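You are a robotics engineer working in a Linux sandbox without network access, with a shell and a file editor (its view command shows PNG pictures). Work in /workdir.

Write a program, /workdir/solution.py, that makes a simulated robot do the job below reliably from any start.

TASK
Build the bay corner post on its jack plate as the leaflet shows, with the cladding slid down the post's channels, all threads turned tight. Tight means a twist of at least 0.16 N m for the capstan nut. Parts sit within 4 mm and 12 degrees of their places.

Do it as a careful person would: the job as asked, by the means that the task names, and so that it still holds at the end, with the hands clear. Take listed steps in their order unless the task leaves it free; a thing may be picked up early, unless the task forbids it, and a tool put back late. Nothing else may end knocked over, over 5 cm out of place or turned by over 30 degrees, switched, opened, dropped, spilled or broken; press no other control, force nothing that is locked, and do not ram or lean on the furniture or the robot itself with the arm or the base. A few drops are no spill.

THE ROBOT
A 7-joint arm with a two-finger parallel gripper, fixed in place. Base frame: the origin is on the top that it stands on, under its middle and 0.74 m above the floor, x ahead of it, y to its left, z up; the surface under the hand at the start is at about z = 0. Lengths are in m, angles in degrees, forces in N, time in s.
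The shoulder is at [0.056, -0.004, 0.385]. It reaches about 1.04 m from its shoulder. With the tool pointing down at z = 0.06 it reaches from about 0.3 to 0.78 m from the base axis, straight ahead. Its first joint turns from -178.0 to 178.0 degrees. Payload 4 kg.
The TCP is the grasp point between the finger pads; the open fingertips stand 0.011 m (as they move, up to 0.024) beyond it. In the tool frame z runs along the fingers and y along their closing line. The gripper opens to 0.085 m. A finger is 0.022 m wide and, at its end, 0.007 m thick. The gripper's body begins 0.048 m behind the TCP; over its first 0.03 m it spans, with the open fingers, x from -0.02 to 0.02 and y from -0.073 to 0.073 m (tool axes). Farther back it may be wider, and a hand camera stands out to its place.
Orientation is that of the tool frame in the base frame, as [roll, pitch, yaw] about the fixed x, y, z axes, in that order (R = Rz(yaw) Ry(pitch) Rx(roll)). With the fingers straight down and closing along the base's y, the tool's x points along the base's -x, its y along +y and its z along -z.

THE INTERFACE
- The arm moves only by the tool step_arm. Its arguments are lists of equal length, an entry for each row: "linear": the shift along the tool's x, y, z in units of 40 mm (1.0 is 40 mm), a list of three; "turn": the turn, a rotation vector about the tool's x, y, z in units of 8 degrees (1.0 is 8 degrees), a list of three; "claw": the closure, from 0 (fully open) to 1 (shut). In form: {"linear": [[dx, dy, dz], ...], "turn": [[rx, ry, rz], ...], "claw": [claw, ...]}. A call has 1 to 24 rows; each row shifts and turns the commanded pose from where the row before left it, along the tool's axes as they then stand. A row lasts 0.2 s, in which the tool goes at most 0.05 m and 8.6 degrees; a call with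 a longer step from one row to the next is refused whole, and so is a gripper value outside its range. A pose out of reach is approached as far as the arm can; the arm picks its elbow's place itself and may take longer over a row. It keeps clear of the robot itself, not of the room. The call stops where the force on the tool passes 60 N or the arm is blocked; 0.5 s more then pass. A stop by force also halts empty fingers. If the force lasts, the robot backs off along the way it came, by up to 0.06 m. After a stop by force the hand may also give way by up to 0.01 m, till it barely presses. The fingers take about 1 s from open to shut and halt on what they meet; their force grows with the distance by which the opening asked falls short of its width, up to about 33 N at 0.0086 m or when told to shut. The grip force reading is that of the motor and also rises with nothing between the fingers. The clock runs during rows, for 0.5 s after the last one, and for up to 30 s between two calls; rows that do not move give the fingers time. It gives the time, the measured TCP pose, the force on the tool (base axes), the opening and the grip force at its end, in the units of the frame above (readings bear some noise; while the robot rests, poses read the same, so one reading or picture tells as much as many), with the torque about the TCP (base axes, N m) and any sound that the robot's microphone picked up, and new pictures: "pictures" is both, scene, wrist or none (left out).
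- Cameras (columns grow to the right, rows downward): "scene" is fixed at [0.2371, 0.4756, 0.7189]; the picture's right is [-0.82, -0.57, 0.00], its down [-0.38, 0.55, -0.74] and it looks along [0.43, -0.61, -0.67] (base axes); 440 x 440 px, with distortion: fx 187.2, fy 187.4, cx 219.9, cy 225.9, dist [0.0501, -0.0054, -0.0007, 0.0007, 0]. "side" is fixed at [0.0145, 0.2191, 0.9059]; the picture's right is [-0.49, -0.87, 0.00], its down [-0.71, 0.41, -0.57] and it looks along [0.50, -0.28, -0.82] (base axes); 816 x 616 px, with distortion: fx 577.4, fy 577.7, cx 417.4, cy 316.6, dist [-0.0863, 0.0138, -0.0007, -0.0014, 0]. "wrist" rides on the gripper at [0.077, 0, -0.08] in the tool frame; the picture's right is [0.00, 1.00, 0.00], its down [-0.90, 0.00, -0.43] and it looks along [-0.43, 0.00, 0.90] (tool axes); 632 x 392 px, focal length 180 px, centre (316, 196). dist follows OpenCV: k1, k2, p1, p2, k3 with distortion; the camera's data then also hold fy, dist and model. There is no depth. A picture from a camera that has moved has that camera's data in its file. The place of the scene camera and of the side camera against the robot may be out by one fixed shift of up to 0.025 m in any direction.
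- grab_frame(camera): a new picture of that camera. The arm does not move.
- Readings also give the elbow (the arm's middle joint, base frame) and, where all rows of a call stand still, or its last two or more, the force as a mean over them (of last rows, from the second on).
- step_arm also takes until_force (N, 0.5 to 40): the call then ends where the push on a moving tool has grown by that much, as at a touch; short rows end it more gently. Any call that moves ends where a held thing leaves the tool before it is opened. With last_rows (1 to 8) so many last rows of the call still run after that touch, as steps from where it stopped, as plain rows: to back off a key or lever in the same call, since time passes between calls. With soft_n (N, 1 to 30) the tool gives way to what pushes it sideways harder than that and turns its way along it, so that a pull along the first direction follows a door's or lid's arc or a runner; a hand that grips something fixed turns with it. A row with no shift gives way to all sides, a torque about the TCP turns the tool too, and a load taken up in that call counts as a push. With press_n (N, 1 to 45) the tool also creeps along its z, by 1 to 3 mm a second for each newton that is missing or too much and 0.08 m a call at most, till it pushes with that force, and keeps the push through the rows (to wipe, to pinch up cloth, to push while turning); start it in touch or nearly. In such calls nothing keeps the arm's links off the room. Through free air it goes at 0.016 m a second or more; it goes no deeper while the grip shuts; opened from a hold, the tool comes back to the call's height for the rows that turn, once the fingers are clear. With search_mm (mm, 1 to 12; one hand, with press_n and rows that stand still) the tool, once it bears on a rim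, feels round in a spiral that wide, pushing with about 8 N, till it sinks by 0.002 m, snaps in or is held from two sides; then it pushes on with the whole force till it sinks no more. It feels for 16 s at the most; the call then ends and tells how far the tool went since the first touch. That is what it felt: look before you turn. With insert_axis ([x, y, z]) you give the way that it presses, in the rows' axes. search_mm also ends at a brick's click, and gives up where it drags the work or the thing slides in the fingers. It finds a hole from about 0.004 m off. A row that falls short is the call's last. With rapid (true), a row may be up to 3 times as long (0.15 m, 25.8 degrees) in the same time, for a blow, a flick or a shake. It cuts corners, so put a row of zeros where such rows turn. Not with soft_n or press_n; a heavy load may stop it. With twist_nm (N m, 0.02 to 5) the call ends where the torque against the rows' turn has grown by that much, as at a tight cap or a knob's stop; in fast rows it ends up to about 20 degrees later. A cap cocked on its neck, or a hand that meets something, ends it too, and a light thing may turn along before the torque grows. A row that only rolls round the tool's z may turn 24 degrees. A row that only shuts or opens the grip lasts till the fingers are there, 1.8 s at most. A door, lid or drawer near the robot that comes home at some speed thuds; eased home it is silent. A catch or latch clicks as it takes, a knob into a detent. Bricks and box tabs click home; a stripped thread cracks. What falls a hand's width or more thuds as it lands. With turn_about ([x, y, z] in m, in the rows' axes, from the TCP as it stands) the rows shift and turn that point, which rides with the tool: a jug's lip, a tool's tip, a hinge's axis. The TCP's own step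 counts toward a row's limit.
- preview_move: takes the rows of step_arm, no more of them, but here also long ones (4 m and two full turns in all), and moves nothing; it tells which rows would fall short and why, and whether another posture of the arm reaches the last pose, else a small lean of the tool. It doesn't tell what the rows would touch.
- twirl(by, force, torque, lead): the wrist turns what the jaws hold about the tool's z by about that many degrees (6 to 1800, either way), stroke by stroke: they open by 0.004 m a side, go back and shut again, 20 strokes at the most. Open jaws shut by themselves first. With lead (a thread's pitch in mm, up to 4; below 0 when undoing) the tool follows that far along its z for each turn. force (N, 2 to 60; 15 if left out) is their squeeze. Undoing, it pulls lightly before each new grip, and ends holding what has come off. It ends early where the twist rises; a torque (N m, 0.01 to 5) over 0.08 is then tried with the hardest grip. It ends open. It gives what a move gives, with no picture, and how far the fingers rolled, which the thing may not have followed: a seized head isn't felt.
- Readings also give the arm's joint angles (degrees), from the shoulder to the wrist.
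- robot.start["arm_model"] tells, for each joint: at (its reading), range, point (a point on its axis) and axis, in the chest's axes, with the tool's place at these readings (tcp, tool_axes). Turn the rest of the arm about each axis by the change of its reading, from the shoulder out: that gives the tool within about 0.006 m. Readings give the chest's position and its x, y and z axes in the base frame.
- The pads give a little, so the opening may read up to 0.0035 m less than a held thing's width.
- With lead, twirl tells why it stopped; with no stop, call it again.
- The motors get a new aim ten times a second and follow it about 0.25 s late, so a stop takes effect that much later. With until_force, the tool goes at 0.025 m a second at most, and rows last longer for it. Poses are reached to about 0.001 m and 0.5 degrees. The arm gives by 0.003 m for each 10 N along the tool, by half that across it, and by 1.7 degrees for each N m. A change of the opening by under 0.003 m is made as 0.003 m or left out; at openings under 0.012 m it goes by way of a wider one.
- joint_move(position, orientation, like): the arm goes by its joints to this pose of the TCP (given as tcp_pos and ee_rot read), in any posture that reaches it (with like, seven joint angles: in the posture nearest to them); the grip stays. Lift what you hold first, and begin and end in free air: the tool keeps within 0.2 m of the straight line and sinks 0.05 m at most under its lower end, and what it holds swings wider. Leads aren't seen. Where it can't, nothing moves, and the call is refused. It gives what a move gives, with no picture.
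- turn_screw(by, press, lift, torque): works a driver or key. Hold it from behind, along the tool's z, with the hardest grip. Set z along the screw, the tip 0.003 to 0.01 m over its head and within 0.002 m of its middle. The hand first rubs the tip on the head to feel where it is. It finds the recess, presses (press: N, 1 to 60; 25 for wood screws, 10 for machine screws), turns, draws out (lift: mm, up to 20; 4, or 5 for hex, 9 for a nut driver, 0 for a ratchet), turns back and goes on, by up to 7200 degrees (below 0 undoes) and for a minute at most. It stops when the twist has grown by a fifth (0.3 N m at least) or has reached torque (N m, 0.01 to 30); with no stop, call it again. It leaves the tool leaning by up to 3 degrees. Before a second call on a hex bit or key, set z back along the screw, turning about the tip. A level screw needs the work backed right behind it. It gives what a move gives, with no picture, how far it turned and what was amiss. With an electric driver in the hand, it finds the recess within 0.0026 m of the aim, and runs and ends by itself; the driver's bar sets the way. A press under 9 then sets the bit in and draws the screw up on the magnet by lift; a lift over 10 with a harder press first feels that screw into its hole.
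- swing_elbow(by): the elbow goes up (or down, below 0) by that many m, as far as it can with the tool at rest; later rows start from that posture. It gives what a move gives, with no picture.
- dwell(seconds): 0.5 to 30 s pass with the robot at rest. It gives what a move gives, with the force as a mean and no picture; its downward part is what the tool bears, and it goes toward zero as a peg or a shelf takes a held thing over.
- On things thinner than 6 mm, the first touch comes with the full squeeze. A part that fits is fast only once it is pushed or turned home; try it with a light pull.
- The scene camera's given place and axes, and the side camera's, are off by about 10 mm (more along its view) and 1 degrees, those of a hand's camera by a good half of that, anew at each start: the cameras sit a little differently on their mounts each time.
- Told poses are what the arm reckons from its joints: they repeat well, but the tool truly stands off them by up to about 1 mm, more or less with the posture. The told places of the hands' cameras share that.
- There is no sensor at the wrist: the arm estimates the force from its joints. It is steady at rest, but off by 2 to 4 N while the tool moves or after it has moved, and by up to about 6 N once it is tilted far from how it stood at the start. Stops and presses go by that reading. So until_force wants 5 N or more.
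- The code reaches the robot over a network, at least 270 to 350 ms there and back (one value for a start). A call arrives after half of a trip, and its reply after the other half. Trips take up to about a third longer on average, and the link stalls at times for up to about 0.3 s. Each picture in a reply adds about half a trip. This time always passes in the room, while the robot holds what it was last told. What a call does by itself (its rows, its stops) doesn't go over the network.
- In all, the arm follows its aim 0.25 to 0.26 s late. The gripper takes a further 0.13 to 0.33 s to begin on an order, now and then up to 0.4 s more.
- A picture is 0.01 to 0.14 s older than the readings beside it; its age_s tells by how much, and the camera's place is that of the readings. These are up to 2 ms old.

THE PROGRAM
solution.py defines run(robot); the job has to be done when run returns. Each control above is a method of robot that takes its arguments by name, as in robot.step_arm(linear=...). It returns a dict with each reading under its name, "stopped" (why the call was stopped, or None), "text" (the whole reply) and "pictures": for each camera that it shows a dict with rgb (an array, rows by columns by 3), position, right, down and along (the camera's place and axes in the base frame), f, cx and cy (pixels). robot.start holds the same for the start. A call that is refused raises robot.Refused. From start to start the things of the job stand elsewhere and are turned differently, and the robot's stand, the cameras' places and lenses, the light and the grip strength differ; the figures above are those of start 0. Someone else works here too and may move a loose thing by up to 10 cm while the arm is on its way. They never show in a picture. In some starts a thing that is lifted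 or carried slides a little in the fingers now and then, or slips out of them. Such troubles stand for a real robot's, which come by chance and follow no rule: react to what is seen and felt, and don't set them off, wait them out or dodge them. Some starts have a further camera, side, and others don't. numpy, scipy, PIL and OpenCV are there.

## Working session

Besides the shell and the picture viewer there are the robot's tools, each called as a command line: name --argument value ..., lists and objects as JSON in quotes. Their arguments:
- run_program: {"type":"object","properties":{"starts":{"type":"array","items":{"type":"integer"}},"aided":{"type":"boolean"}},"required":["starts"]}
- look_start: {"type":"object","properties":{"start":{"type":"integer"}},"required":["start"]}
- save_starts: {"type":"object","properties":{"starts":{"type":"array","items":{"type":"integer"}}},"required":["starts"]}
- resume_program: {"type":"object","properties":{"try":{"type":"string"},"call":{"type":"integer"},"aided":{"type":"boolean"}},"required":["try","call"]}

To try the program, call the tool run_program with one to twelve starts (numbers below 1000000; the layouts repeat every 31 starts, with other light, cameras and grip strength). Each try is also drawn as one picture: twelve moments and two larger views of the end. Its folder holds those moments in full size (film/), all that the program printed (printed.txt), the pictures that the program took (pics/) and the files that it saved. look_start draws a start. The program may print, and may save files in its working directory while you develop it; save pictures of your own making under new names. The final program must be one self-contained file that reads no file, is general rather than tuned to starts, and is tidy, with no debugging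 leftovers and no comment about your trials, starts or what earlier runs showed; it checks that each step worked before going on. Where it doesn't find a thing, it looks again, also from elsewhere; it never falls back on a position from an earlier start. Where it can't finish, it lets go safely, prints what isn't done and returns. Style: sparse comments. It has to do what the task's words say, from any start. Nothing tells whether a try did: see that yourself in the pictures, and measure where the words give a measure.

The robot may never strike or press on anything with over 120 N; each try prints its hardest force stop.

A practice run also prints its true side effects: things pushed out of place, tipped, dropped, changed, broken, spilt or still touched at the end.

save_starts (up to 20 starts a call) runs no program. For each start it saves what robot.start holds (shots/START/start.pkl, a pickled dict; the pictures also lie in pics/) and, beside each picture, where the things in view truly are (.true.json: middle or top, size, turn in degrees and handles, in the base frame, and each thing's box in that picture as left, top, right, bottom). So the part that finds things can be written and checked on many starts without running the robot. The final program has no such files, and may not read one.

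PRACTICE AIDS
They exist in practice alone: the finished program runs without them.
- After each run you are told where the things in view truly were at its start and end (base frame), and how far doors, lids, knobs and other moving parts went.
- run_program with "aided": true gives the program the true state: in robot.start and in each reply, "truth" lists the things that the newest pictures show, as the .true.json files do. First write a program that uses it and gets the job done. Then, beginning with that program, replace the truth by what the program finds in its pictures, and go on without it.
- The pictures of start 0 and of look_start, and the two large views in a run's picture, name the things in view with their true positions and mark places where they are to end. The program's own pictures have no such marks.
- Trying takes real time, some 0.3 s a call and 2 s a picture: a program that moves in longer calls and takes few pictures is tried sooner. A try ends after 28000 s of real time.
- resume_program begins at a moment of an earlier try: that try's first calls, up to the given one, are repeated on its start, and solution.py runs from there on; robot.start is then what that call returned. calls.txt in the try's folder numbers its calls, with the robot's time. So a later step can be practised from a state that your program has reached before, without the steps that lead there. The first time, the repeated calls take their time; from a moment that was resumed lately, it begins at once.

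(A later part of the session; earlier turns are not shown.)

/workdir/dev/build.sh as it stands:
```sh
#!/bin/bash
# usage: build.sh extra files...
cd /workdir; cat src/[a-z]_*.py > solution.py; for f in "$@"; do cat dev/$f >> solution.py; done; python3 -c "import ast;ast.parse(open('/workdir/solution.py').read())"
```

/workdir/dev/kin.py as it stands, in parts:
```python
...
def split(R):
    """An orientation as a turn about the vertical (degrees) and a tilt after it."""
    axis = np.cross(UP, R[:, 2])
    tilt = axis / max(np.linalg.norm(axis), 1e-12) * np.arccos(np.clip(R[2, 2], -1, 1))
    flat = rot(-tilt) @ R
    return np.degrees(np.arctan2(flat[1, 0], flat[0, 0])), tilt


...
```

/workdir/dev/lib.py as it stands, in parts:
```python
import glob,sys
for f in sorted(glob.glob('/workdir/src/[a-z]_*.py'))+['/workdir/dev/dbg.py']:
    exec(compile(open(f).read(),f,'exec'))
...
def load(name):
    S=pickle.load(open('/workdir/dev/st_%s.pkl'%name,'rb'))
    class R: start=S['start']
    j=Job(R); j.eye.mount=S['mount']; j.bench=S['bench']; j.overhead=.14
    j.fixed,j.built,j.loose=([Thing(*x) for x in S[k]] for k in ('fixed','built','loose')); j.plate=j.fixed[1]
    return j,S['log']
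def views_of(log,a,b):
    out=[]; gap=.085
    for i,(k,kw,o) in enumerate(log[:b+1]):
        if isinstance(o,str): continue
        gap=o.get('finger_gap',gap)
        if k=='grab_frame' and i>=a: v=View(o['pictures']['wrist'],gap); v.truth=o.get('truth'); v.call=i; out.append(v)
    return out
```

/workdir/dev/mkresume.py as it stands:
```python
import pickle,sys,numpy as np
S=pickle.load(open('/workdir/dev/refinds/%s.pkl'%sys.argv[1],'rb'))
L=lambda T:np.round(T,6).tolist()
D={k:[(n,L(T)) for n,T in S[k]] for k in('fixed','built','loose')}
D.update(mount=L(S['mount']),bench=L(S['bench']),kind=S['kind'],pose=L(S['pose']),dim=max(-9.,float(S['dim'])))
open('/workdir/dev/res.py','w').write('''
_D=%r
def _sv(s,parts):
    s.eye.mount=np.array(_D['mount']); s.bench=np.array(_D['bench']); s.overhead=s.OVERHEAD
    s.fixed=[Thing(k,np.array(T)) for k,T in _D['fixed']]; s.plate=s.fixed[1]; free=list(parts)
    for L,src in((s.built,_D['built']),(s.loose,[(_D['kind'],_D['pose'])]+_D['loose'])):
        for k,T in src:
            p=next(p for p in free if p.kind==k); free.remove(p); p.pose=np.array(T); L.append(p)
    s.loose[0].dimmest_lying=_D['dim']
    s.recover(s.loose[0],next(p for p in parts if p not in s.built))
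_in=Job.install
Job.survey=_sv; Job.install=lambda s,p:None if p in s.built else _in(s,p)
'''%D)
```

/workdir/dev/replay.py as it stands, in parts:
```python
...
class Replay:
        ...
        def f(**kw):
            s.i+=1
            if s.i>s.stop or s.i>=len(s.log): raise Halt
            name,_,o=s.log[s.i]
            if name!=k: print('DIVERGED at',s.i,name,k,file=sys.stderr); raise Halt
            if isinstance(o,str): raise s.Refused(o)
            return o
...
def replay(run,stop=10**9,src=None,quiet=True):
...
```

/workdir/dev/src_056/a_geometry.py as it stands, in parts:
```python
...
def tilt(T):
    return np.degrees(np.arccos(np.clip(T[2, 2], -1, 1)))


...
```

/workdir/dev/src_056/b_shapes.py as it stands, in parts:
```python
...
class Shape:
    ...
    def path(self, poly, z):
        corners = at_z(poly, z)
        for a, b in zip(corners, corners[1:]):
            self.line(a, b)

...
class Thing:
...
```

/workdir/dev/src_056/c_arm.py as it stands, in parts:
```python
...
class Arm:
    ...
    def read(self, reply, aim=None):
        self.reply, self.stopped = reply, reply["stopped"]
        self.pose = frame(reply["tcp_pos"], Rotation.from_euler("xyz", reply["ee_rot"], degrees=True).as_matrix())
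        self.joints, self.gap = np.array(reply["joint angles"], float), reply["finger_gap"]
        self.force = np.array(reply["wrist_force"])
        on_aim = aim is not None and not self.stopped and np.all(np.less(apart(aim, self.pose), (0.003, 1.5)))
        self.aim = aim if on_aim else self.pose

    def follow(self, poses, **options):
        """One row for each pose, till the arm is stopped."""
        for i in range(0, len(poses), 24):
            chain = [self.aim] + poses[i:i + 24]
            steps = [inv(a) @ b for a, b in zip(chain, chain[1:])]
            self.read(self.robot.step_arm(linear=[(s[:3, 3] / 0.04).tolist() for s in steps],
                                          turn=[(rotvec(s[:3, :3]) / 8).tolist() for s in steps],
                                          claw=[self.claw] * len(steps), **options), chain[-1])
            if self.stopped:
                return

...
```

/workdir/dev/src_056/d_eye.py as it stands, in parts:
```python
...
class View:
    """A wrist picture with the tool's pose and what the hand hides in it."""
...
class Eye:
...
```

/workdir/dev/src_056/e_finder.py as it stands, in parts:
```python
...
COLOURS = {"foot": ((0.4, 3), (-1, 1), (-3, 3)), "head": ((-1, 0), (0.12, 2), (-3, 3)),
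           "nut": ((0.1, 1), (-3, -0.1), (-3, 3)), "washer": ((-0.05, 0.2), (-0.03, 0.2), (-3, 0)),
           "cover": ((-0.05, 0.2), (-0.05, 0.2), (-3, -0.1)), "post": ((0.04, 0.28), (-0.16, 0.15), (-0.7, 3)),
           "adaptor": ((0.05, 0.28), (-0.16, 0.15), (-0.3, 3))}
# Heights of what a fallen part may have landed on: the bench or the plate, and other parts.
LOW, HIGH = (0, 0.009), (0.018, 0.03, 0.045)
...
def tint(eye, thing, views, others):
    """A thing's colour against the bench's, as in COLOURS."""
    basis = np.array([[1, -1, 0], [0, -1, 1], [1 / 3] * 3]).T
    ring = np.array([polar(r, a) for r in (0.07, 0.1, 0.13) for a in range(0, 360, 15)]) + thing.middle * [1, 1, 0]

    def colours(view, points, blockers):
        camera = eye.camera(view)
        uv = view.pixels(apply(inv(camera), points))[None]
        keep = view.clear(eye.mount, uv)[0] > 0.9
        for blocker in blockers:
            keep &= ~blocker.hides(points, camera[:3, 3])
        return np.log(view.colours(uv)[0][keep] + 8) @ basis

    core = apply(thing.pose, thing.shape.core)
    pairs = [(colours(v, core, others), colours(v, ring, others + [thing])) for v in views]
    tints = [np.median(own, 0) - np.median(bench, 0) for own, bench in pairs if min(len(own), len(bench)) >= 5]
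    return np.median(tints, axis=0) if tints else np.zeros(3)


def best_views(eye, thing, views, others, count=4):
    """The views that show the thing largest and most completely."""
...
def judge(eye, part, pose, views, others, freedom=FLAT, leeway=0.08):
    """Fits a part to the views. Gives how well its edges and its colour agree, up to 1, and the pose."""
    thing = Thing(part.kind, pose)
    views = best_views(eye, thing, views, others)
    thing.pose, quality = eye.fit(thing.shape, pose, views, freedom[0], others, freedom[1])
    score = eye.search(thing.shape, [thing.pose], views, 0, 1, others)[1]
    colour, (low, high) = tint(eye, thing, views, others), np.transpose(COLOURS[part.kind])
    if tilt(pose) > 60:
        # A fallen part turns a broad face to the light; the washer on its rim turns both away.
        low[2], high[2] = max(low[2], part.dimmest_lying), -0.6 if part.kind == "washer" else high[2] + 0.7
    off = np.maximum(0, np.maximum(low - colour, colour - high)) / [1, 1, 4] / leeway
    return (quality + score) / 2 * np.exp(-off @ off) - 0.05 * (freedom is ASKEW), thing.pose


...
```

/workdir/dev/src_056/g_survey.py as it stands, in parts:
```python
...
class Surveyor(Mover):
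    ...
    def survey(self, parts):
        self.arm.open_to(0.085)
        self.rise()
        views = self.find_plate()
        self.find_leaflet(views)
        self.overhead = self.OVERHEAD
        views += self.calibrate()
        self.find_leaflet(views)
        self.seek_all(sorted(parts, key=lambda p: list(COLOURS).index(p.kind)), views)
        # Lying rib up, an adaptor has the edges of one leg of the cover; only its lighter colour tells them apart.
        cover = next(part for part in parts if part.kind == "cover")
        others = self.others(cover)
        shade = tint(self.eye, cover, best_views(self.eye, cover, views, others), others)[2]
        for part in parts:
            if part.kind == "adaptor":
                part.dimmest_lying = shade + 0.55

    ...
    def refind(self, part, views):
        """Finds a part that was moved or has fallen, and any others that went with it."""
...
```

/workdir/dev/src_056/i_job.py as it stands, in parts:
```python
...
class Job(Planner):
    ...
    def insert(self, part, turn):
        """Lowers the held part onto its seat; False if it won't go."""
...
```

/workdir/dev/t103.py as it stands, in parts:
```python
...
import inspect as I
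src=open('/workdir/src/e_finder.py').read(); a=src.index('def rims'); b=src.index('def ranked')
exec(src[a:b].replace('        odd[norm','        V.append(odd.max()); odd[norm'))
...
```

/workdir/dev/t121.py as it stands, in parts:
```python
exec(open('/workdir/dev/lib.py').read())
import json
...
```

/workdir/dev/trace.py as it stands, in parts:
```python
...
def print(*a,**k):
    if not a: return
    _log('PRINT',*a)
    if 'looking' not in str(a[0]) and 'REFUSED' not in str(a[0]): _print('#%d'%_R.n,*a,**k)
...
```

```bash
cd /workdir; df -h . | tail -1; ls runs/*/log.pkl | wc -l; python3 - <<'E'
import cv2,glob,numpy as np,os
R={}
for d in sorted(glob.glob('runs/*_start*')):
    fs=sorted(glob.glob(d+'/pics/*_wrist.png'))
    if len(fs)<12: continue
    n=int(d.split('start')[1])
    c=np.median([np.median(cv2.imread(f)[60:220,200:430].reshape(-1,3),0) for f in fs[4:12]],0)[::-1]
    R[n]=(c,d,os.path.exists(d+'/log.pkl'))
L=sorted(R.items(),key=lambda x:x[1][0][1])
print(len(L),np.percentile([c[1] for _,(c,_,_) in L],[0,5,25,50,75,95,100]))
for n,(c,d,l) in L[:8]+L[-14:]: print(n,c,d,l)
E
```

```text
/dev/vda        252G   28G   54G  35% /
235
161 [ 84.   94.  105.  115.5 127.  141.5 167. ]
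339 [83. 84. 74.] runs/055_start339 True
223 [80.5 84.5 74.5] runs/026_start223 True
26 [81.  88.  84.5] runs/023_start26 True
268 [87.  88.5 78. ] runs/036_start268 True
29 [80.5 89.  83. ] runs/052_start29 True
256 [84.5 92.  85. ] runs/034_start256 True
24 [89.   92.5  83.75] runs/014_start24 True
314 [81. 93. 88.] runs/038_start314 False
342 [131.5 138.5 130.5] runs/053_start342 False
341 [129.  139.5 134.5] runs/053_start341 False
219 [134.5 141.  129.5] runs/026_start219 True
267 [132.5 141.  132.5] runs/036_start267 True
344 [125.  141.  133.5] runs/053_start344 False
2 [141.5 141.5 130. ] runs/049_start2 True
228 [134. 145. 138.] runs/026_start228 True
247 [141. 149. 139.] runs/032_start247 True
301 [126.5 149.5 149. ] runs/035_start301 False
211 [143. 152. 140.] runs/026_start211 True
272 [138.5 153.  148.5] runs/036_start272 True
332 [145.  153.  148.5] runs/046_start332 True
221 [134.  154.  147.5] runs/026_start221 True
352 [155.5 167.  152.5] runs/057_start352 True
```

```bash
cd /workdir; python3 - <<'E'
p='src/e_finder.py'; s=open(p).read()
s=s.replace('''    """A thing's colour against the bench's, as in COLOURS."""''','''    """A thing's colour against the bench's, as in COLOURS, and its own grey level."""''')
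s=s.replace('''    tints = [np.median(own, 0) - np.median(bench, 0) for own, bench in pairs if min(len(own), len(bench)) >= 5]
    return np.median(tints, axis=0) if tints else np.zeros(3)
''','''    medians = [(np.median(own, 0), np.median(bench, 0)) for own, bench in pairs if min(len(own), len(bench)) >= 5]
    own, bench = np.swapaxes(medians or np.zeros((1, 2, 3)), 0, 1)
    return np.median(own - bench, 0), np.exp(np.median(own[:, 2])) - 8
''')
s=s.replace('''    colour, (low, high) = tint(eye, thing, views, others), np.transpose(COLOURS[part.kind])
''','''    (colour, grey), (low, high) = tint(eye, thing, views, others), np.transpose(COLOURS[part.kind])
    if part.kind == "nut" and grey > GLARE:
        low[0], high[1] = 0.03, 0.1
''')
s=s.replace('''# Heights of what a fallen''','''# Above this grey level, brass looks white.
GLARE = 210
# Heights of what a fallen''')
open(p,'w').write(s)
p='src/g_survey.py'; s=open(p).read()
s=s.replace('''        shade = tint(self.eye, cover, best_views(self.eye, cover, views, others), others)[2]
''','''        (_, _, shade), _ = tint(self.eye, cover, best_views(self.eye, cover, views, others), others)
''')
open(p,'w').write(s)
E
diff -r dev/src_056 src
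cat > dev/t122.py <<'E'
exec(open('/workdir/dev/lib.py').read())
import json
j,log=load('352')
def pv(f,gap=.085):
    d=json.load(open(f[:-4]+'.json')); d['rgb']=cv2.imread(f)[...,::-1].copy(); return View(d,gap)
V={int(f[-13:-10]):pv(f) for f in sorted(glob.glob('/workdir/runs/056_start352/pics/*_wrist.png'))}
nut=next(t for t in j.loose if t.kind=='nut'); was=nut.middle
j.look_round=lambda p,d:[V[k] for k in (71,73,76,78)]
c=j.candidates
def cc(*a): r=c(*a); print('candidates',np.array([m for m,_ in r[:5]])); return r
j.candidates=cc
j.refind(nut,[V[k] for k in (61,63,66,68)]); print(was*1000,nut.middle*1000,tilt(nut.pose))
E
python3 dev/t122.py
cat > dev/t123.py <<'E'
# colour margins of every part in a debug run's survey and pick views, at other exposures
import sys,pickle; sys.path.insert(0,'/workdir/dev')
import replay as RP
exec(open('/workdir/dev/lib.py').read())
def expose(pic,g):
    d=dict(pic); d['rgb']=np.uint8(np.clip(pic['rgb']*g,0,255)); return d
for run in sys.argv[1:]:
    ns,j0,log=RP.replay(run,60)
    n=next(i for i,(k,kw,o) in enumerate(log) if k=='step_arm' and i>20)
    ns,j0,log=RP.replay(run,n)
    eye=Eye(); eye.mount=j0.eye.mount
    fixed,loose=([Thing(t.kind,t.pose) for t in L] for L in (j0.fixed,j0.loose))
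    pics=[o['pictures']['wrist'] for k,kw,o in log[:n] if k=='grab_frame']
    level=np.median([np.median(p['rgb'][60:220,200:430,1]) for p in pics[3:11]])
    for want in (70,level,170,190):
        views=[View(expose(p,want/level),.085) for p in pics]; out=[]
        for t in loose:
            o=[x for x in fixed+loose if x is not t]
            one=[judge(eye,t,t.pose,[v],o)[0] for v in best_views(eye,t,views,o)]
            out.append('%s %.2f(%.2f)'%(t.kind[:4],judge(eye,t,t.pose,views,o)[0],min(one)))
        print(run[-3:],'%3d'%want,' '.join(out),flush=True)
E
(python3 dev/t123.py 057_start352 026_start221 046_start332 055_start339 > /tmp/a.txt 2>&1 & python3 dev/t123.py 036_start272 026_start211 052_start29 036_start268 > /tmp/b.txt 2>&1; wait); cat /tmp/a.txt /tmp/b.txt
```

```text
diff -r dev/src_056/e_finder.py src/e_finder.py
13a14,15
> # Above this grey level, brass looks white.
> GLARE = 210
113c115
<     """A thing's colour against the bench's, as in COLOURS."""
---
>     """A thing's colour against the bench's, as in COLOURS, and its own grey level."""
127,128c129,131
<     tints = [np.median(own, 0) - np.median(bench, 0) for own, bench in pairs if min(len(own), len(bench)) >= 5]
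<     return np.median(tints, axis=0) if tints else np.zeros(3)
---
>     medians = [(np.median(own, 0), np.median(bench, 0)) for own, bench in pairs if min(len(own), len(bench)) >= 5]
>     own, bench = np.swapaxes(medians or np.zeros((1, 2, 3)), 0, 1)
>     return np.median(own - bench, 0), np.exp(np.median(own[:, 2])) - 8
148c151,153
<     colour, (low, high) = tint(eye, thing, views, others), np.transpose(COLOURS[part.kind])
---
>     (colour, grey), (low, high) = tint(eye, thing, views, others), np.transpose(COLOURS[part.kind])
>     if part.kind == "nut" and grey > GLARE:
>         low[0], high[1] = 0.03, 0.1
diff -r dev/src_056/g_survey.py src/g_survey.py
22c22
<         shade = tint(self.eye, cover, best_views(self.eye, cover, views, others), others)[2]
---
>         (_, _, shade), _ = tint(self.eye, cover, best_views(self.eye, cover, views, others), others)
candidates [0.72 0.63 0.18 0.  ]
candidates [0.73 0.58 0.1  0.01]
[444.84 106.05   7.73] [445.31  99.75   8.4 ] 0.0018075172481933429
352  70 foot 0.72(0.65) head 0.64(0.58) nut 0.65(0.54) wash 0.69(0.62) cove 0.57(0.45) post 0.62(0.48) adap 0.70(0.56) adap 0.67(0.57)
352 167 foot 0.75(0.68) head 0.68(0.60) nut 0.66(0.67) wash 0.71(0.64) cove 0.60(0.48) post 0.64(0.50) adap 0.71(0.58) adap 0.69(0.60)
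352 170 foot 0.75(0.68) head 0.68(0.61) nut 0.66(0.67) wash 0.71(0.64) cove 0.61(0.48) post 0.64(0.50) adap 0.71(0.57) adap 0.69(0.60)
352 190 foot 0.72(0.65) head 0.69(0.62) nut 0.67(0.66) wash 0.71(0.64) cove 0.61(0.49) post 0.63(0.49) adap 0.65(0.49) adap 0.62(0.53)
221  70 foot 0.70(0.64) head 0.68(0.61) nut 0.68(0.06) wash 0.67(0.64) cove 0.57(0.54) post 0.64(0.48) adap 0.70(0.62) adap 0.66(0.59)
221 154 foot 0.73(0.66) head 0.72(0.64) nut 0.69(0.67) wash 0.68(0.66) cove 0.61(0.58) post 0.66(0.50) adap 0.72(0.65) adap 0.68(0.61)
221 170 foot 0.73(0.67) head 0.73(0.65) nut 0.69(0.67) wash 0.69(0.66) cove 0.62(0.59) post 0.66(0.50) adap 0.68(0.61) adap 0.66(0.60)
221 190 foot 0.70(0.64) head 0.73(0.67) nut 0.69(0.67) wash 0.69(0.66) cove 0.62(0.59) post 0.66(0.50) adap 0.62(0.58) adap 0.63(0.59)
332  70 foot 0.72(0.64) head 0.65(0.06) nut 0.65(0.63) wash 0.59(0.62) cove 0.51(0.45) post 0.55(0.45) adap 0.68(0.62) adap 0.66(0.60)
332 153 foot 0.75(0.67) head 0.69(0.06) nut 0.67(0.65) wash 0.60(0.63) cove 0.54(0.47) post 0.58(0.48) adap 0.70(0.64) adap 0.68(0.62)
332 170 foot 0.75(0.67) head 0.70(0.06) nut 0.67(0.65) wash 0.61(0.63) cove 0.55(0.47) post 0.59(0.48) adap 0.70(0.64) adap 0.66(0.54)
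332 190 foot 0.71(0.62) head 0.72(0.07) nut 0.68(0.67) wash 0.61(0.64) cove 0.56(0.47) post 0.59(0.49) adap 0.65(0.60) adap 0.59(0.46)
339  70 head 0.67(-0.05) cove 0.73(-0.45) adap -0.34(-0.34) adap 0.43(-0.34) post 0.59(0.49)
339  82 head 0.68(-0.05) cove 0.73(-0.45) adap -0.34(-0.34) adap 0.43(-0.34) post 0.59(0.49)
339 170 head 0.24(-0.05) cove 0.76(-0.45) adap -0.34(-0.34) adap 0.38(-0.34) post 0.40(0.27)
339 190 head 0.08(-0.05) cove 0.76(-0.45) adap -0.34(-0.34) adap 0.35(-0.34) post 0.35(0.26)
272  70 foot 0.72(0.65) head 0.54(0.49) nut 0.64(0.30) wash 0.67(0.62) cove 0.62(0.48) post 0.69(0.63) adap 0.72(0.59) adap 0.64(0.54)
272 153 foot 0.75(0.68) head 0.58(0.53) nut 0.65(0.67) wash 0.69(0.64) cove 0.65(0.50) post 0.71(0.65) adap 0.73(0.61) adap 0.65(0.55)
272 170 foot 0.75(0.69) head 0.59(0.54) nut 0.65(0.66) wash 0.69(0.64) cove 0.66(0.51) post 0.70(0.65) adap 0.71(0.60) adap 0.65(0.56)
272 190 foot 0.75(0.68) head 0.60(0.55) nut 0.65(0.63) wash 0.70(0.64) cove 0.66(0.52) post 0.67(0.61) adap 0.67(0.56) adap 0.63(0.53)
211  70 foot 0.73(0.67) head 0.59(0.47) nut 0.74(0.66) wash 0.64(0.59) cove 0.64(0.57) post 0.65(0.52) adap 0.77(0.67) adap 0.70(0.52)
211 152 foot 0.76(0.69) head 0.63(0.52) nut 0.75(0.67) wash 0.66(0.62) cove 0.67(0.60) post 0.67(0.53) adap 0.78(0.69) adap 0.72(0.54)
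211 170 foot 0.76(0.69) head 0.64(0.54) nut 0.75(0.67) wash 0.67(0.62) cove 0.68(0.61) post 0.67(0.53) adap 0.73(0.65) adap 0.69(0.51)
211 190 foot 0.73(0.65) head 0.64(0.54) nut 0.75(0.67) wash 0.67(0.63) cove 0.69(0.62) post 0.66(0.53) adap 0.69(0.59) adap 0.64(0.50)
t29  70 head 0.52(-0.05) adap 0.25(-0.34) adap 0.45(-0.34) cove 0.64(0.55)
t29  88 head 0.52(-0.05) adap 0.25(-0.34) adap 0.45(-0.34) cove 0.64(0.56)
t29 170 head 0.43(-0.05) adap 0.17(-0.34) adap 0.16(-0.34) cove 0.66(0.58)
t29 190 head 0.44(-0.05) adap 0.12(-0.34) adap 0.15(-0.34) cove 0.67(0.59)
268  70 foot 0.73(0.71) head 0.64(0.62) nut 0.70(0.61) wash 0.67(0.69) cove 0.65(0.57) post 0.64(0.59) adap 0.75(0.70) adap 0.72(0.60)
268  88 foot 0.74(0.71) head 0.65(0.62) nut 0.71(0.62) wash 0.68(0.70) cove 0.66(0.58) post 0.64(0.59) adap 0.75(0.71) adap 0.73(0.61)
268 170 foot 0.74(0.71) head 0.69(0.65) nut 0.72(0.33) wash 0.70(0.72) cove 0.69(0.62) post 0.63(0.57) adap 0.69(0.64) adap 0.73(0.64)
268 190 foot 0.67(0.60) head 0.69(0.65) nut 0.73(0.29) wash 0.70(0.72) cove 0.69(0.63) post 0.62(0.56) adap 0.67(0.61) adap 0.72(0.64)
```

```bash
cd /workdir; python3 - <<'E'
p='src/e_finder.py'; s=open(p).read()
s=s.replace('''# Above this grey level, brass looks white.
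GLARE = 210
''','')
s=s.replace("and its own grey level.","and whether its red is overexposed.")
s=s.replace("[0, -1, 1], [1 / 3] * 3]).T","[0, -1, 1], [1 / 3] * 3, [1, 0, 0]]).T")
s=s.replace('''np.zeros((1, 2, 3)), 0, 1)
    return np.median(own - bench, 0), np.exp(np.median(own[:, 2])) - 8
''','''np.zeros((1, 2, 4)), 0, 1)
    return np.median(own - bench, 0)[:3], np.median(own[:, 3]) > np.log(240)
''')
s=s.replace('''    (colour, grey), (low, high) = tint(eye, thing, views, others), np.transpose(COLOURS[part.kind])
    if part.kind == "nut" and grey > GLARE:
        low[0], high[1] = 0.03, 0.1
''','''    (colour, glares), (low, high) = tint(eye, thing, views, others), np.transpose(COLOURS[part.kind])
    if glares and part.kind == "nut":
        # Overexposed brass looks white.
        low[0], high[1] = -0.03, 0.1
''')
open(p,'w').write(s)
E
diff -r dev/src_056 src; python3 dev/t122.py
(python3 dev/t123.py 057_start352 046_start332 032_start247 > /tmp/a.txt 2>&1 & python3 dev/t123.py 036_start268 026_start223 034_start256 > /tmp/b.txt 2>&1; wait); cat /tmp/a.txt /tmp/b.txt
(python3 dev/t101.py 0 nut > /tmp/a.txt 2>&1 & python3 dev/t101.py 1 nut > /tmp/b.txt 2>&1; wait); cat /tmp/a.txt /tmp/b.txt
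```

```text
diff -r dev/src_056/e_finder.py src/e_finder.py
113,114c113,114
<     """A thing's colour against the bench's, as in COLOURS."""
<     basis = np.array([[1, -1, 0], [0, -1, 1], [1 / 3] * 3]).T
---
>     """A thing's colour against the bench's, as in COLOURS, and whether its red is overexposed."""
>     basis = np.array([[1, -1, 0], [0, -1, 1], [1 / 3] * 3, [1, 0, 0]]).T
127,128c127,129
<     tints = [np.median(own, 0) - np.median(bench, 0) for own, bench in pairs if min(len(own), len(bench)) >= 5]
<     return np.median(tints, axis=0) if tints else np.zeros(3)
---
>     medians = [(np.median(own, 0), np.median(bench, 0)) for own, bench in pairs if min(len(own), len(bench)) >= 5]
>     own, bench = np.swapaxes(medians or np.zeros((1, 2, 4)), 0, 1)
>     return np.median(own - bench, 0)[:3], np.median(own[:, 3]) > np.log(240)
148c149,152
<     colour, (low, high) = tint(eye, thing, views, others), np.transpose(COLOURS[part.kind])
---
>     (colour, glares), (low, high) = tint(eye, thing, views, others), np.transpose(COLOURS[part.kind])
>     if glares and part.kind == "nut":
>         # Overexposed brass looks white.
>         low[0], high[1] = -0.03, 0.1
diff -r dev/src_056/g_survey.py src/g_survey.py
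22c22
<         shade = tint(self.eye, cover, best_views(self.eye, cover, views, others), others)[2]
---
>         (_, _, shade), _ = tint(self.eye, cover, best_views(self.eye, cover, views, others), others)
candidates [0.72 0.63 0.18 0.  ]
candidates [0.73 0.58 0.1  0.01]
[444.84 106.05   7.73] [445.31  99.75   8.4 ] 0.0018075172481933429
352  70 foot 0.72(0.65) head 0.64(0.58) nut 0.65(0.54) wash 0.69(0.62) cove 0.57(0.45) post 0.62(0.48) adap 0.70(0.56) adap 0.67(0.57)
352 167 foot 0.75(0.68) head 0.68(0.60) nut 0.66(0.67) wash 0.71(0.64) cove 0.60(0.48) post 0.64(0.50) adap 0.71(0.58) adap 0.69(0.60)
352 170 foot 0.75(0.68) head 0.68(0.61) nut 0.66(0.67) wash 0.71(0.64) cove 0.61(0.48) post 0.64(0.50) adap 0.71(0.57) adap 0.69(0.60)
352 190 foot 0.72(0.65) head 0.69(0.62) nut 0.67(0.66) wash 0.71(0.64) cove 0.61(0.49) post 0.63(0.49) adap 0.65(0.49) adap 0.62(0.53)
332  70 foot 0.72(0.64) head 0.65(0.06) nut 0.65(0.63) wash 0.59(0.62) cove 0.51(0.45) post 0.55(0.45) adap 0.68(0.62) adap 0.66(0.60)
332 153 foot 0.75(0.67) head 0.69(0.06) nut 0.67(0.65) wash 0.60(0.63) cove 0.54(0.47) post 0.58(0.48) adap 0.70(0.64) adap 0.68(0.62)
332 170 foot 0.75(0.67) head 0.70(0.06) nut 0.67(0.65) wash 0.61(0.63) cove 0.55(0.47) post 0.59(0.48) adap 0.70(0.64) adap 0.66(0.54)
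332 190 foot 0.71(0.62) head 0.72(0.07) nut 0.68(0.67) wash 0.61(0.64) cove 0.56(0.47) post 0.59(0.49) adap 0.65(0.60) adap 0.59(0.46)
247  70 foot 0.69(0.63) head 0.56(-0.05) nut 0.74(0.67) wash 0.69(0.68) cove 0.56(0.44) post 0.65(0.54) adap 0.64(0.48) adap 0.66(0.39)
247 149 foot 0.72(0.66) head 0.60(-0.05) nut 0.76(0.68) wash 0.71(0.72) cove 0.59(0.48) post 0.67(0.56) adap 0.67(0.54) adap 0.68(0.43)
247 170 foot 0.71(0.64) head 0.60(-0.05) nut 0.76(0.68) wash 0.71(0.72) cove 0.60(0.48) post 0.68(0.56) adap 0.65(0.54) adap 0.67(0.45)
247 190 foot 0.68(0.60) head 0.61(-0.05) nut 0.76(0.69) wash 0.72(0.73) cove 0.60(0.49) post 0.67(0.55) adap 0.62(0.53) adap 0.63(0.46)
268  70 foot 0.73(0.71) head 0.64(0.62) nut 0.70(0.61) wash 0.67(0.69) cove 0.65(0.57) post 0.64(0.59) adap 0.75(0.70) adap 0.72(0.60)
268  88 foot 0.74(0.71) head 0.65(0.62) nut 0.71(0.62) wash 0.68(0.70) cove 0.66(0.58) post 0.64(0.59) adap 0.75(0.71) adap 0.73(0.61)
268 170 foot 0.74(0.71) head 0.69(0.65) nut 0.72(0.63) wash 0.70(0.72) cove 0.69(0.62) post 0.63(0.57) adap 0.69(0.64) adap 0.73(0.64)
268 190 foot 0.67(0.60) head 0.69(0.65) nut 0.73(0.64) wash 0.70(0.72) cove 0.69(0.63) post 0.62(0.56) adap 0.67(0.61) adap 0.72(0.64)
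223  70 foot 0.75(0.73) head 0.64(0.55) nut 0.70(0.67) wash 0.68(0.66) cove 0.57(-0.45) post 0.74(0.65) adap 0.75(0.65) adap 0.69(0.28)
223  84 foot 0.75(0.73) head 0.65(0.56) nut 0.71(0.67) wash 0.68(0.67) cove 0.58(-0.45) post 0.75(0.66) adap 0.75(0.65) adap 0.69(0.28)
223 170 foot 0.68(0.59) head 0.69(0.62) nut 0.72(0.68) wash 0.71(0.70) cove 0.61(-0.45) post 0.75(0.66) adap 0.67(0.61) adap 0.62(0.34)
223 190 foot 0.61(0.48) head 0.69(0.63) nut 0.72(0.69) wash 0.71(0.70) cove 0.61(-0.45) post 0.74(0.65) adap 0.65(0.60) adap 0.60(0.35)
256  70 foot 0.67(0.61) head 0.56(0.53) nut 0.68(0.62) wash 0.65(0.60) cove 0.67(0.50) post 0.69(0.48) adap 0.82(0.72) adap 0.73(0.45)
256  92 foot 0.68(0.63) head 0.58(0.54) nut 0.68(0.62) wash 0.66(0.61) cove 0.67(0.51) post 0.70(0.49) adap 0.82(0.73) adap 0.74(0.45)
256 170 foot 0.68(0.64) head 0.62(0.58) nut 0.70(0.68) wash 0.69(0.66) cove 0.69(0.52) post 0.67(0.48) adap 0.72(0.58) adap 0.62(0.45)
256 190 foot 0.63(0.56) head 0.60(0.55) nut 0.71(0.69) wash 0.70(0.66) cove 0.69(0.53) post 0.63(0.45) adap 0.68(0.54) adap 0.56(0.45)
034 262_59 nut | was [ 1.  0. -3.] tilt 0/0 | now [ 1.  0. -2.] tilt 0/0 [0.62] 11s
036 268_97 nut | was [ 0.  0. -1.] tilt 0/0 | now [ 0.  0. -1.] tilt 0/0 [0.74] 1s
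036 271_79 nut | was [ 0. -0. -1.] tilt 0/0 | now [ 0. -0. -1.] tilt 0/0 [0.72] 1s
046 269_51 nut | was [-0. -0. -1.] tilt 0/0 | now [-0. -0. -1.] tilt 0/0 [0.73] 1s
046 325_54 nut | was [-1. -0. -2.] tilt 0/0 | now [-1. -0. -2.] tilt 0/0 [0.71] 1s
048 12_60 nut | was [-4.  2.  4.] tilt 92/90 | now [-4.  1.  6.] tilt 92/90 [0.36 0.39] 22s
048 21_68 nut | was [-0. -1.  0.] tilt 92/90 | now [-1. -0. -0.] tilt 90/90 [0.56] 10s
048 5_109 nut | was [ 0. -1. -2.] tilt 89/90 | now [ 0. -1.  0.] tilt 90/90 [0.49] 10s
048 8_112 nut | was [1. 2. 1.] tilt 93/90 | now [1. 2. 1.] tilt 93/90 [0.41] 11s
050 10_92 nut | was [ 1.  0. -2.] tilt 0/0 | now [ 1.  0. -2.] tilt 0/0 [0.63] 11s
050 20_63 nut | was [-0.  0. -0.] tilt 0/180 | now [-0.  0. -0.] tilt 0/180 [0.73] 2s
050 29_93 nut | was [-1.  1. -1.] tilt 0/0 | now [-1.  1. -1.] tilt 0/0 [0.8  0.72] 16s
036 268_68 nut | was [ 1.  1. -1.] tilt 0/0 | now [ 1.  1. -1.] tilt 0/0 [0.76] 1s
036 269_54 nut | was [ 0.  0. -1.] tilt 0/0 | now [ 0.  0. -1.] tilt 0/0 [0.73] 2s
046 263_76 nut | was [-0. -0. -1.] tilt 0/0 | now [-0. -0. -1.] tilt 0/0 [0.72] 1s
046 324_59 nut | was [-0.  0. -1.] tilt 0/0 | now [-0.  0. -1.] tilt 0/0 [0.59] 11s
046 332_56 nut | was [-1.  0. -1.] tilt 0/0 | now [-1.  0. -1.] tilt 0/0 [0.68] 11s
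048 18_61 nut | was [-0.  1. -1.] tilt 89/90 | now [ 0. -0.  0.] tilt 90/90 [0.47] 10s
048 2_61 nut | was [ 0. -0.  0.] tilt 92/90 | now [ 0. -0.  0.] tilt 92/90 [0.48] 10s
048 5_65 nut | was [ 0. -1. -1.] tilt 0/0 | now [ 0. -1. -1.] tilt 0/0 [0.7] 1s
048 8_67 nut | was [ 1.  1. -1.] tilt 0/0 | now [ 1.  1. -1.] tilt 0/0 [0.74] 1s
050 13_101 nut | was at [180.  55.   7.] tilt 0 | now at [180.  55.   7.] tilt 0 [0.7] 1s
050 29_55 nut | was [0. 1. 0.] tilt 90/90 | now [0. 1. 0.] tilt 90/90 [0.58] 11s
```

```bash
cd /workdir; python3 - <<'E'
import pickle,numpy as np
S=pickle.load(open('dev/st_352.pkl','rb'))
pose=next(T for k,T in S['loose'] if k=='nut').copy(); pose[2,3]+=0.03
pickle.dump(dict(S,log=None,loose=[x for x in S['loose'] if x[0]!='nut'],kind='nut',pose=pose,dim=-9,views=[],close=[],found=None),open('dev/refinds/tmp352.pkl','wb'))
E
python3 dev/mkresume.py tmp352; rm dev/refinds/tmp352.pkl; dev/build.sh dbg.py trace.py res.py
```

```text
(no output)
```

resume_program --try "056_start352" --call 41

```text
start 352: the program ran to its end; ended at 715 s after 217 calls; force stops 0; side effects: none; picture: runs/058_start352/film.png
truly, at the start (base frame, m): thrust washer middle [0.431, -0.069, 0.004], turned 155.0 degrees; post foot middle [0.693, 0.271, 0.015], turned -52.0 degrees; corner post middle [0.849, 0.242, 0.055], turned 20.0 degrees; frame adaptor middle [0.635, 0.016, 0.055], turned 31.0 degrees; frame adaptor middle [0.726, 0.053, 0.055], turned 112.0 degrees; corner cover middle [0.72, 0.149, 0.055], turned -130.0 degrees; post head middle [0.339, -0.007, 0.02], turned 5.0 degrees; capstan nut middle [0.446, 0.106, 0.009], turned -128.0 degrees; leaflet middle [0.779, -0.112, 0.133], turned -130.0 degrees; jack plate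 middle [0.573, 0.135, 0.03], turned -135.0 degrees
truly, at the end (base frame, m): thrust washer middle [0.573, 0.135, 0.036], turned 171.0 degrees; post foot middle [0.572, 0.135, 0.055], turned -45.0 degrees; corner post middle [0.572, 0.135, 0.101], turned 45.0 degrees; frame adaptor middle [0.549, 0.112, 0.101], turned -135.0 degrees; frame adaptor middle [0.595, 0.112, 0.101], turned -45.0 degrees; corner cover middle [0.572, 0.142, 0.101], turned 45.0 degrees; post head middle [0.572, 0.135, 0.158], turned 45.0 degrees; capstan nut middle [0.573, 0.135, 0.023], turned 113.0 degrees; jack plate middle [0.573, 0.135, 0.03], turned -136.0 degrees; leaflet middle [0.779, -0.112, 0.133], turned -130.0 degrees
#215 The post is built.
```

```bash
cd /workdir; head -14 runs/058_start352/dbg.txt | cut -c1-170; cp -r src dev/src_059; dev/build.sh; cp solution.py dev/solution_059_clean.py; wc -l solution.py; awk 'length>120' solution.py | wc -l; grep -nE "open\(|pickle|truth|import " solution.py; python3 -m pyflakes solution.py 2>&1 | head
```

```text
#10 candidates nut (0, 0.009) [0.73 0.62 0.17 0.01] [114.31 -64.86  -0.97] tilt [ 0. -0.] yaw 134.96
#18 candidates nut (0, 0.009) [0.73 0.57 0.09 0.01] [114.31 -64.98  -0.42] tilt [-0. -0.] yaw 134.96
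#18 inspect nut 0.73 [114.31 -64.98  -0.42] tilt [-0. -0.] yaw 134.96 
#18 refind nut [114.31 -64.98  -0.42] tilt [-0. -0.] yaw 134.96
#18 plan_seating nut lean 0 w 44 play 16 goal 150
#27 pick nut t 198 z 25.2 F [0.0, -0.8, 1.8] gap 43.5 stop 
#31    grip nut [0.66 0.65 0.64 0.66 0.64] d [-0.23 -0.33 -0.58] [ 0.08 -0.63 -0.  ] 
#31 fit    plate q0.83 s0.80 d [ 0.18 -0.06 -0.45] [-0.    0.   -0.04]
#33    grip nut [0.67 0.64 0.59 0.64 0.6 ] d [ 0.02 -0.06  0.  ] [-0.07  0.03 -0.  ] 
#33 fit    plate q0.85 s0.86 d [-0.12 -0.01 -0.22] [ 0.01  0.   -0.  ]
#36 lower   8 t 212 z 50.7 F [-2.1, -2.6, 3.2] gap 43.5 stop  part z 26.0
#36 insert nut True [ 0.36 -0.19 26.01] tilt [ 0.11 -0.18] yaw 149.95
#41 screw [ 0.36 -0.19 16.71] tilt [ 0.11 -0.18] yaw 149.95 t 417 z 41.4 F [-1.0, 0.1, -2.5] gap 64.0 stop the twist at the wrist rose to
#44 fit    nut q0.68 s0.72 d [-1.69  0.04 -2.6 ] [ 0.13 -0.34  0.01]
1939 solution.py
0
6:import itertools
7:from collections import namedtuple
8:from contextlib import suppress
9:from functools import lru_cache
11:import cv2
12:import numpy as np
13:from scipy.ndimage import gaussian_filter
14:from scipy.spatial import ConvexHull, KDTree
15:from scipy.spatial.transform import Rotation
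python3.13: No module named pyflakes
```

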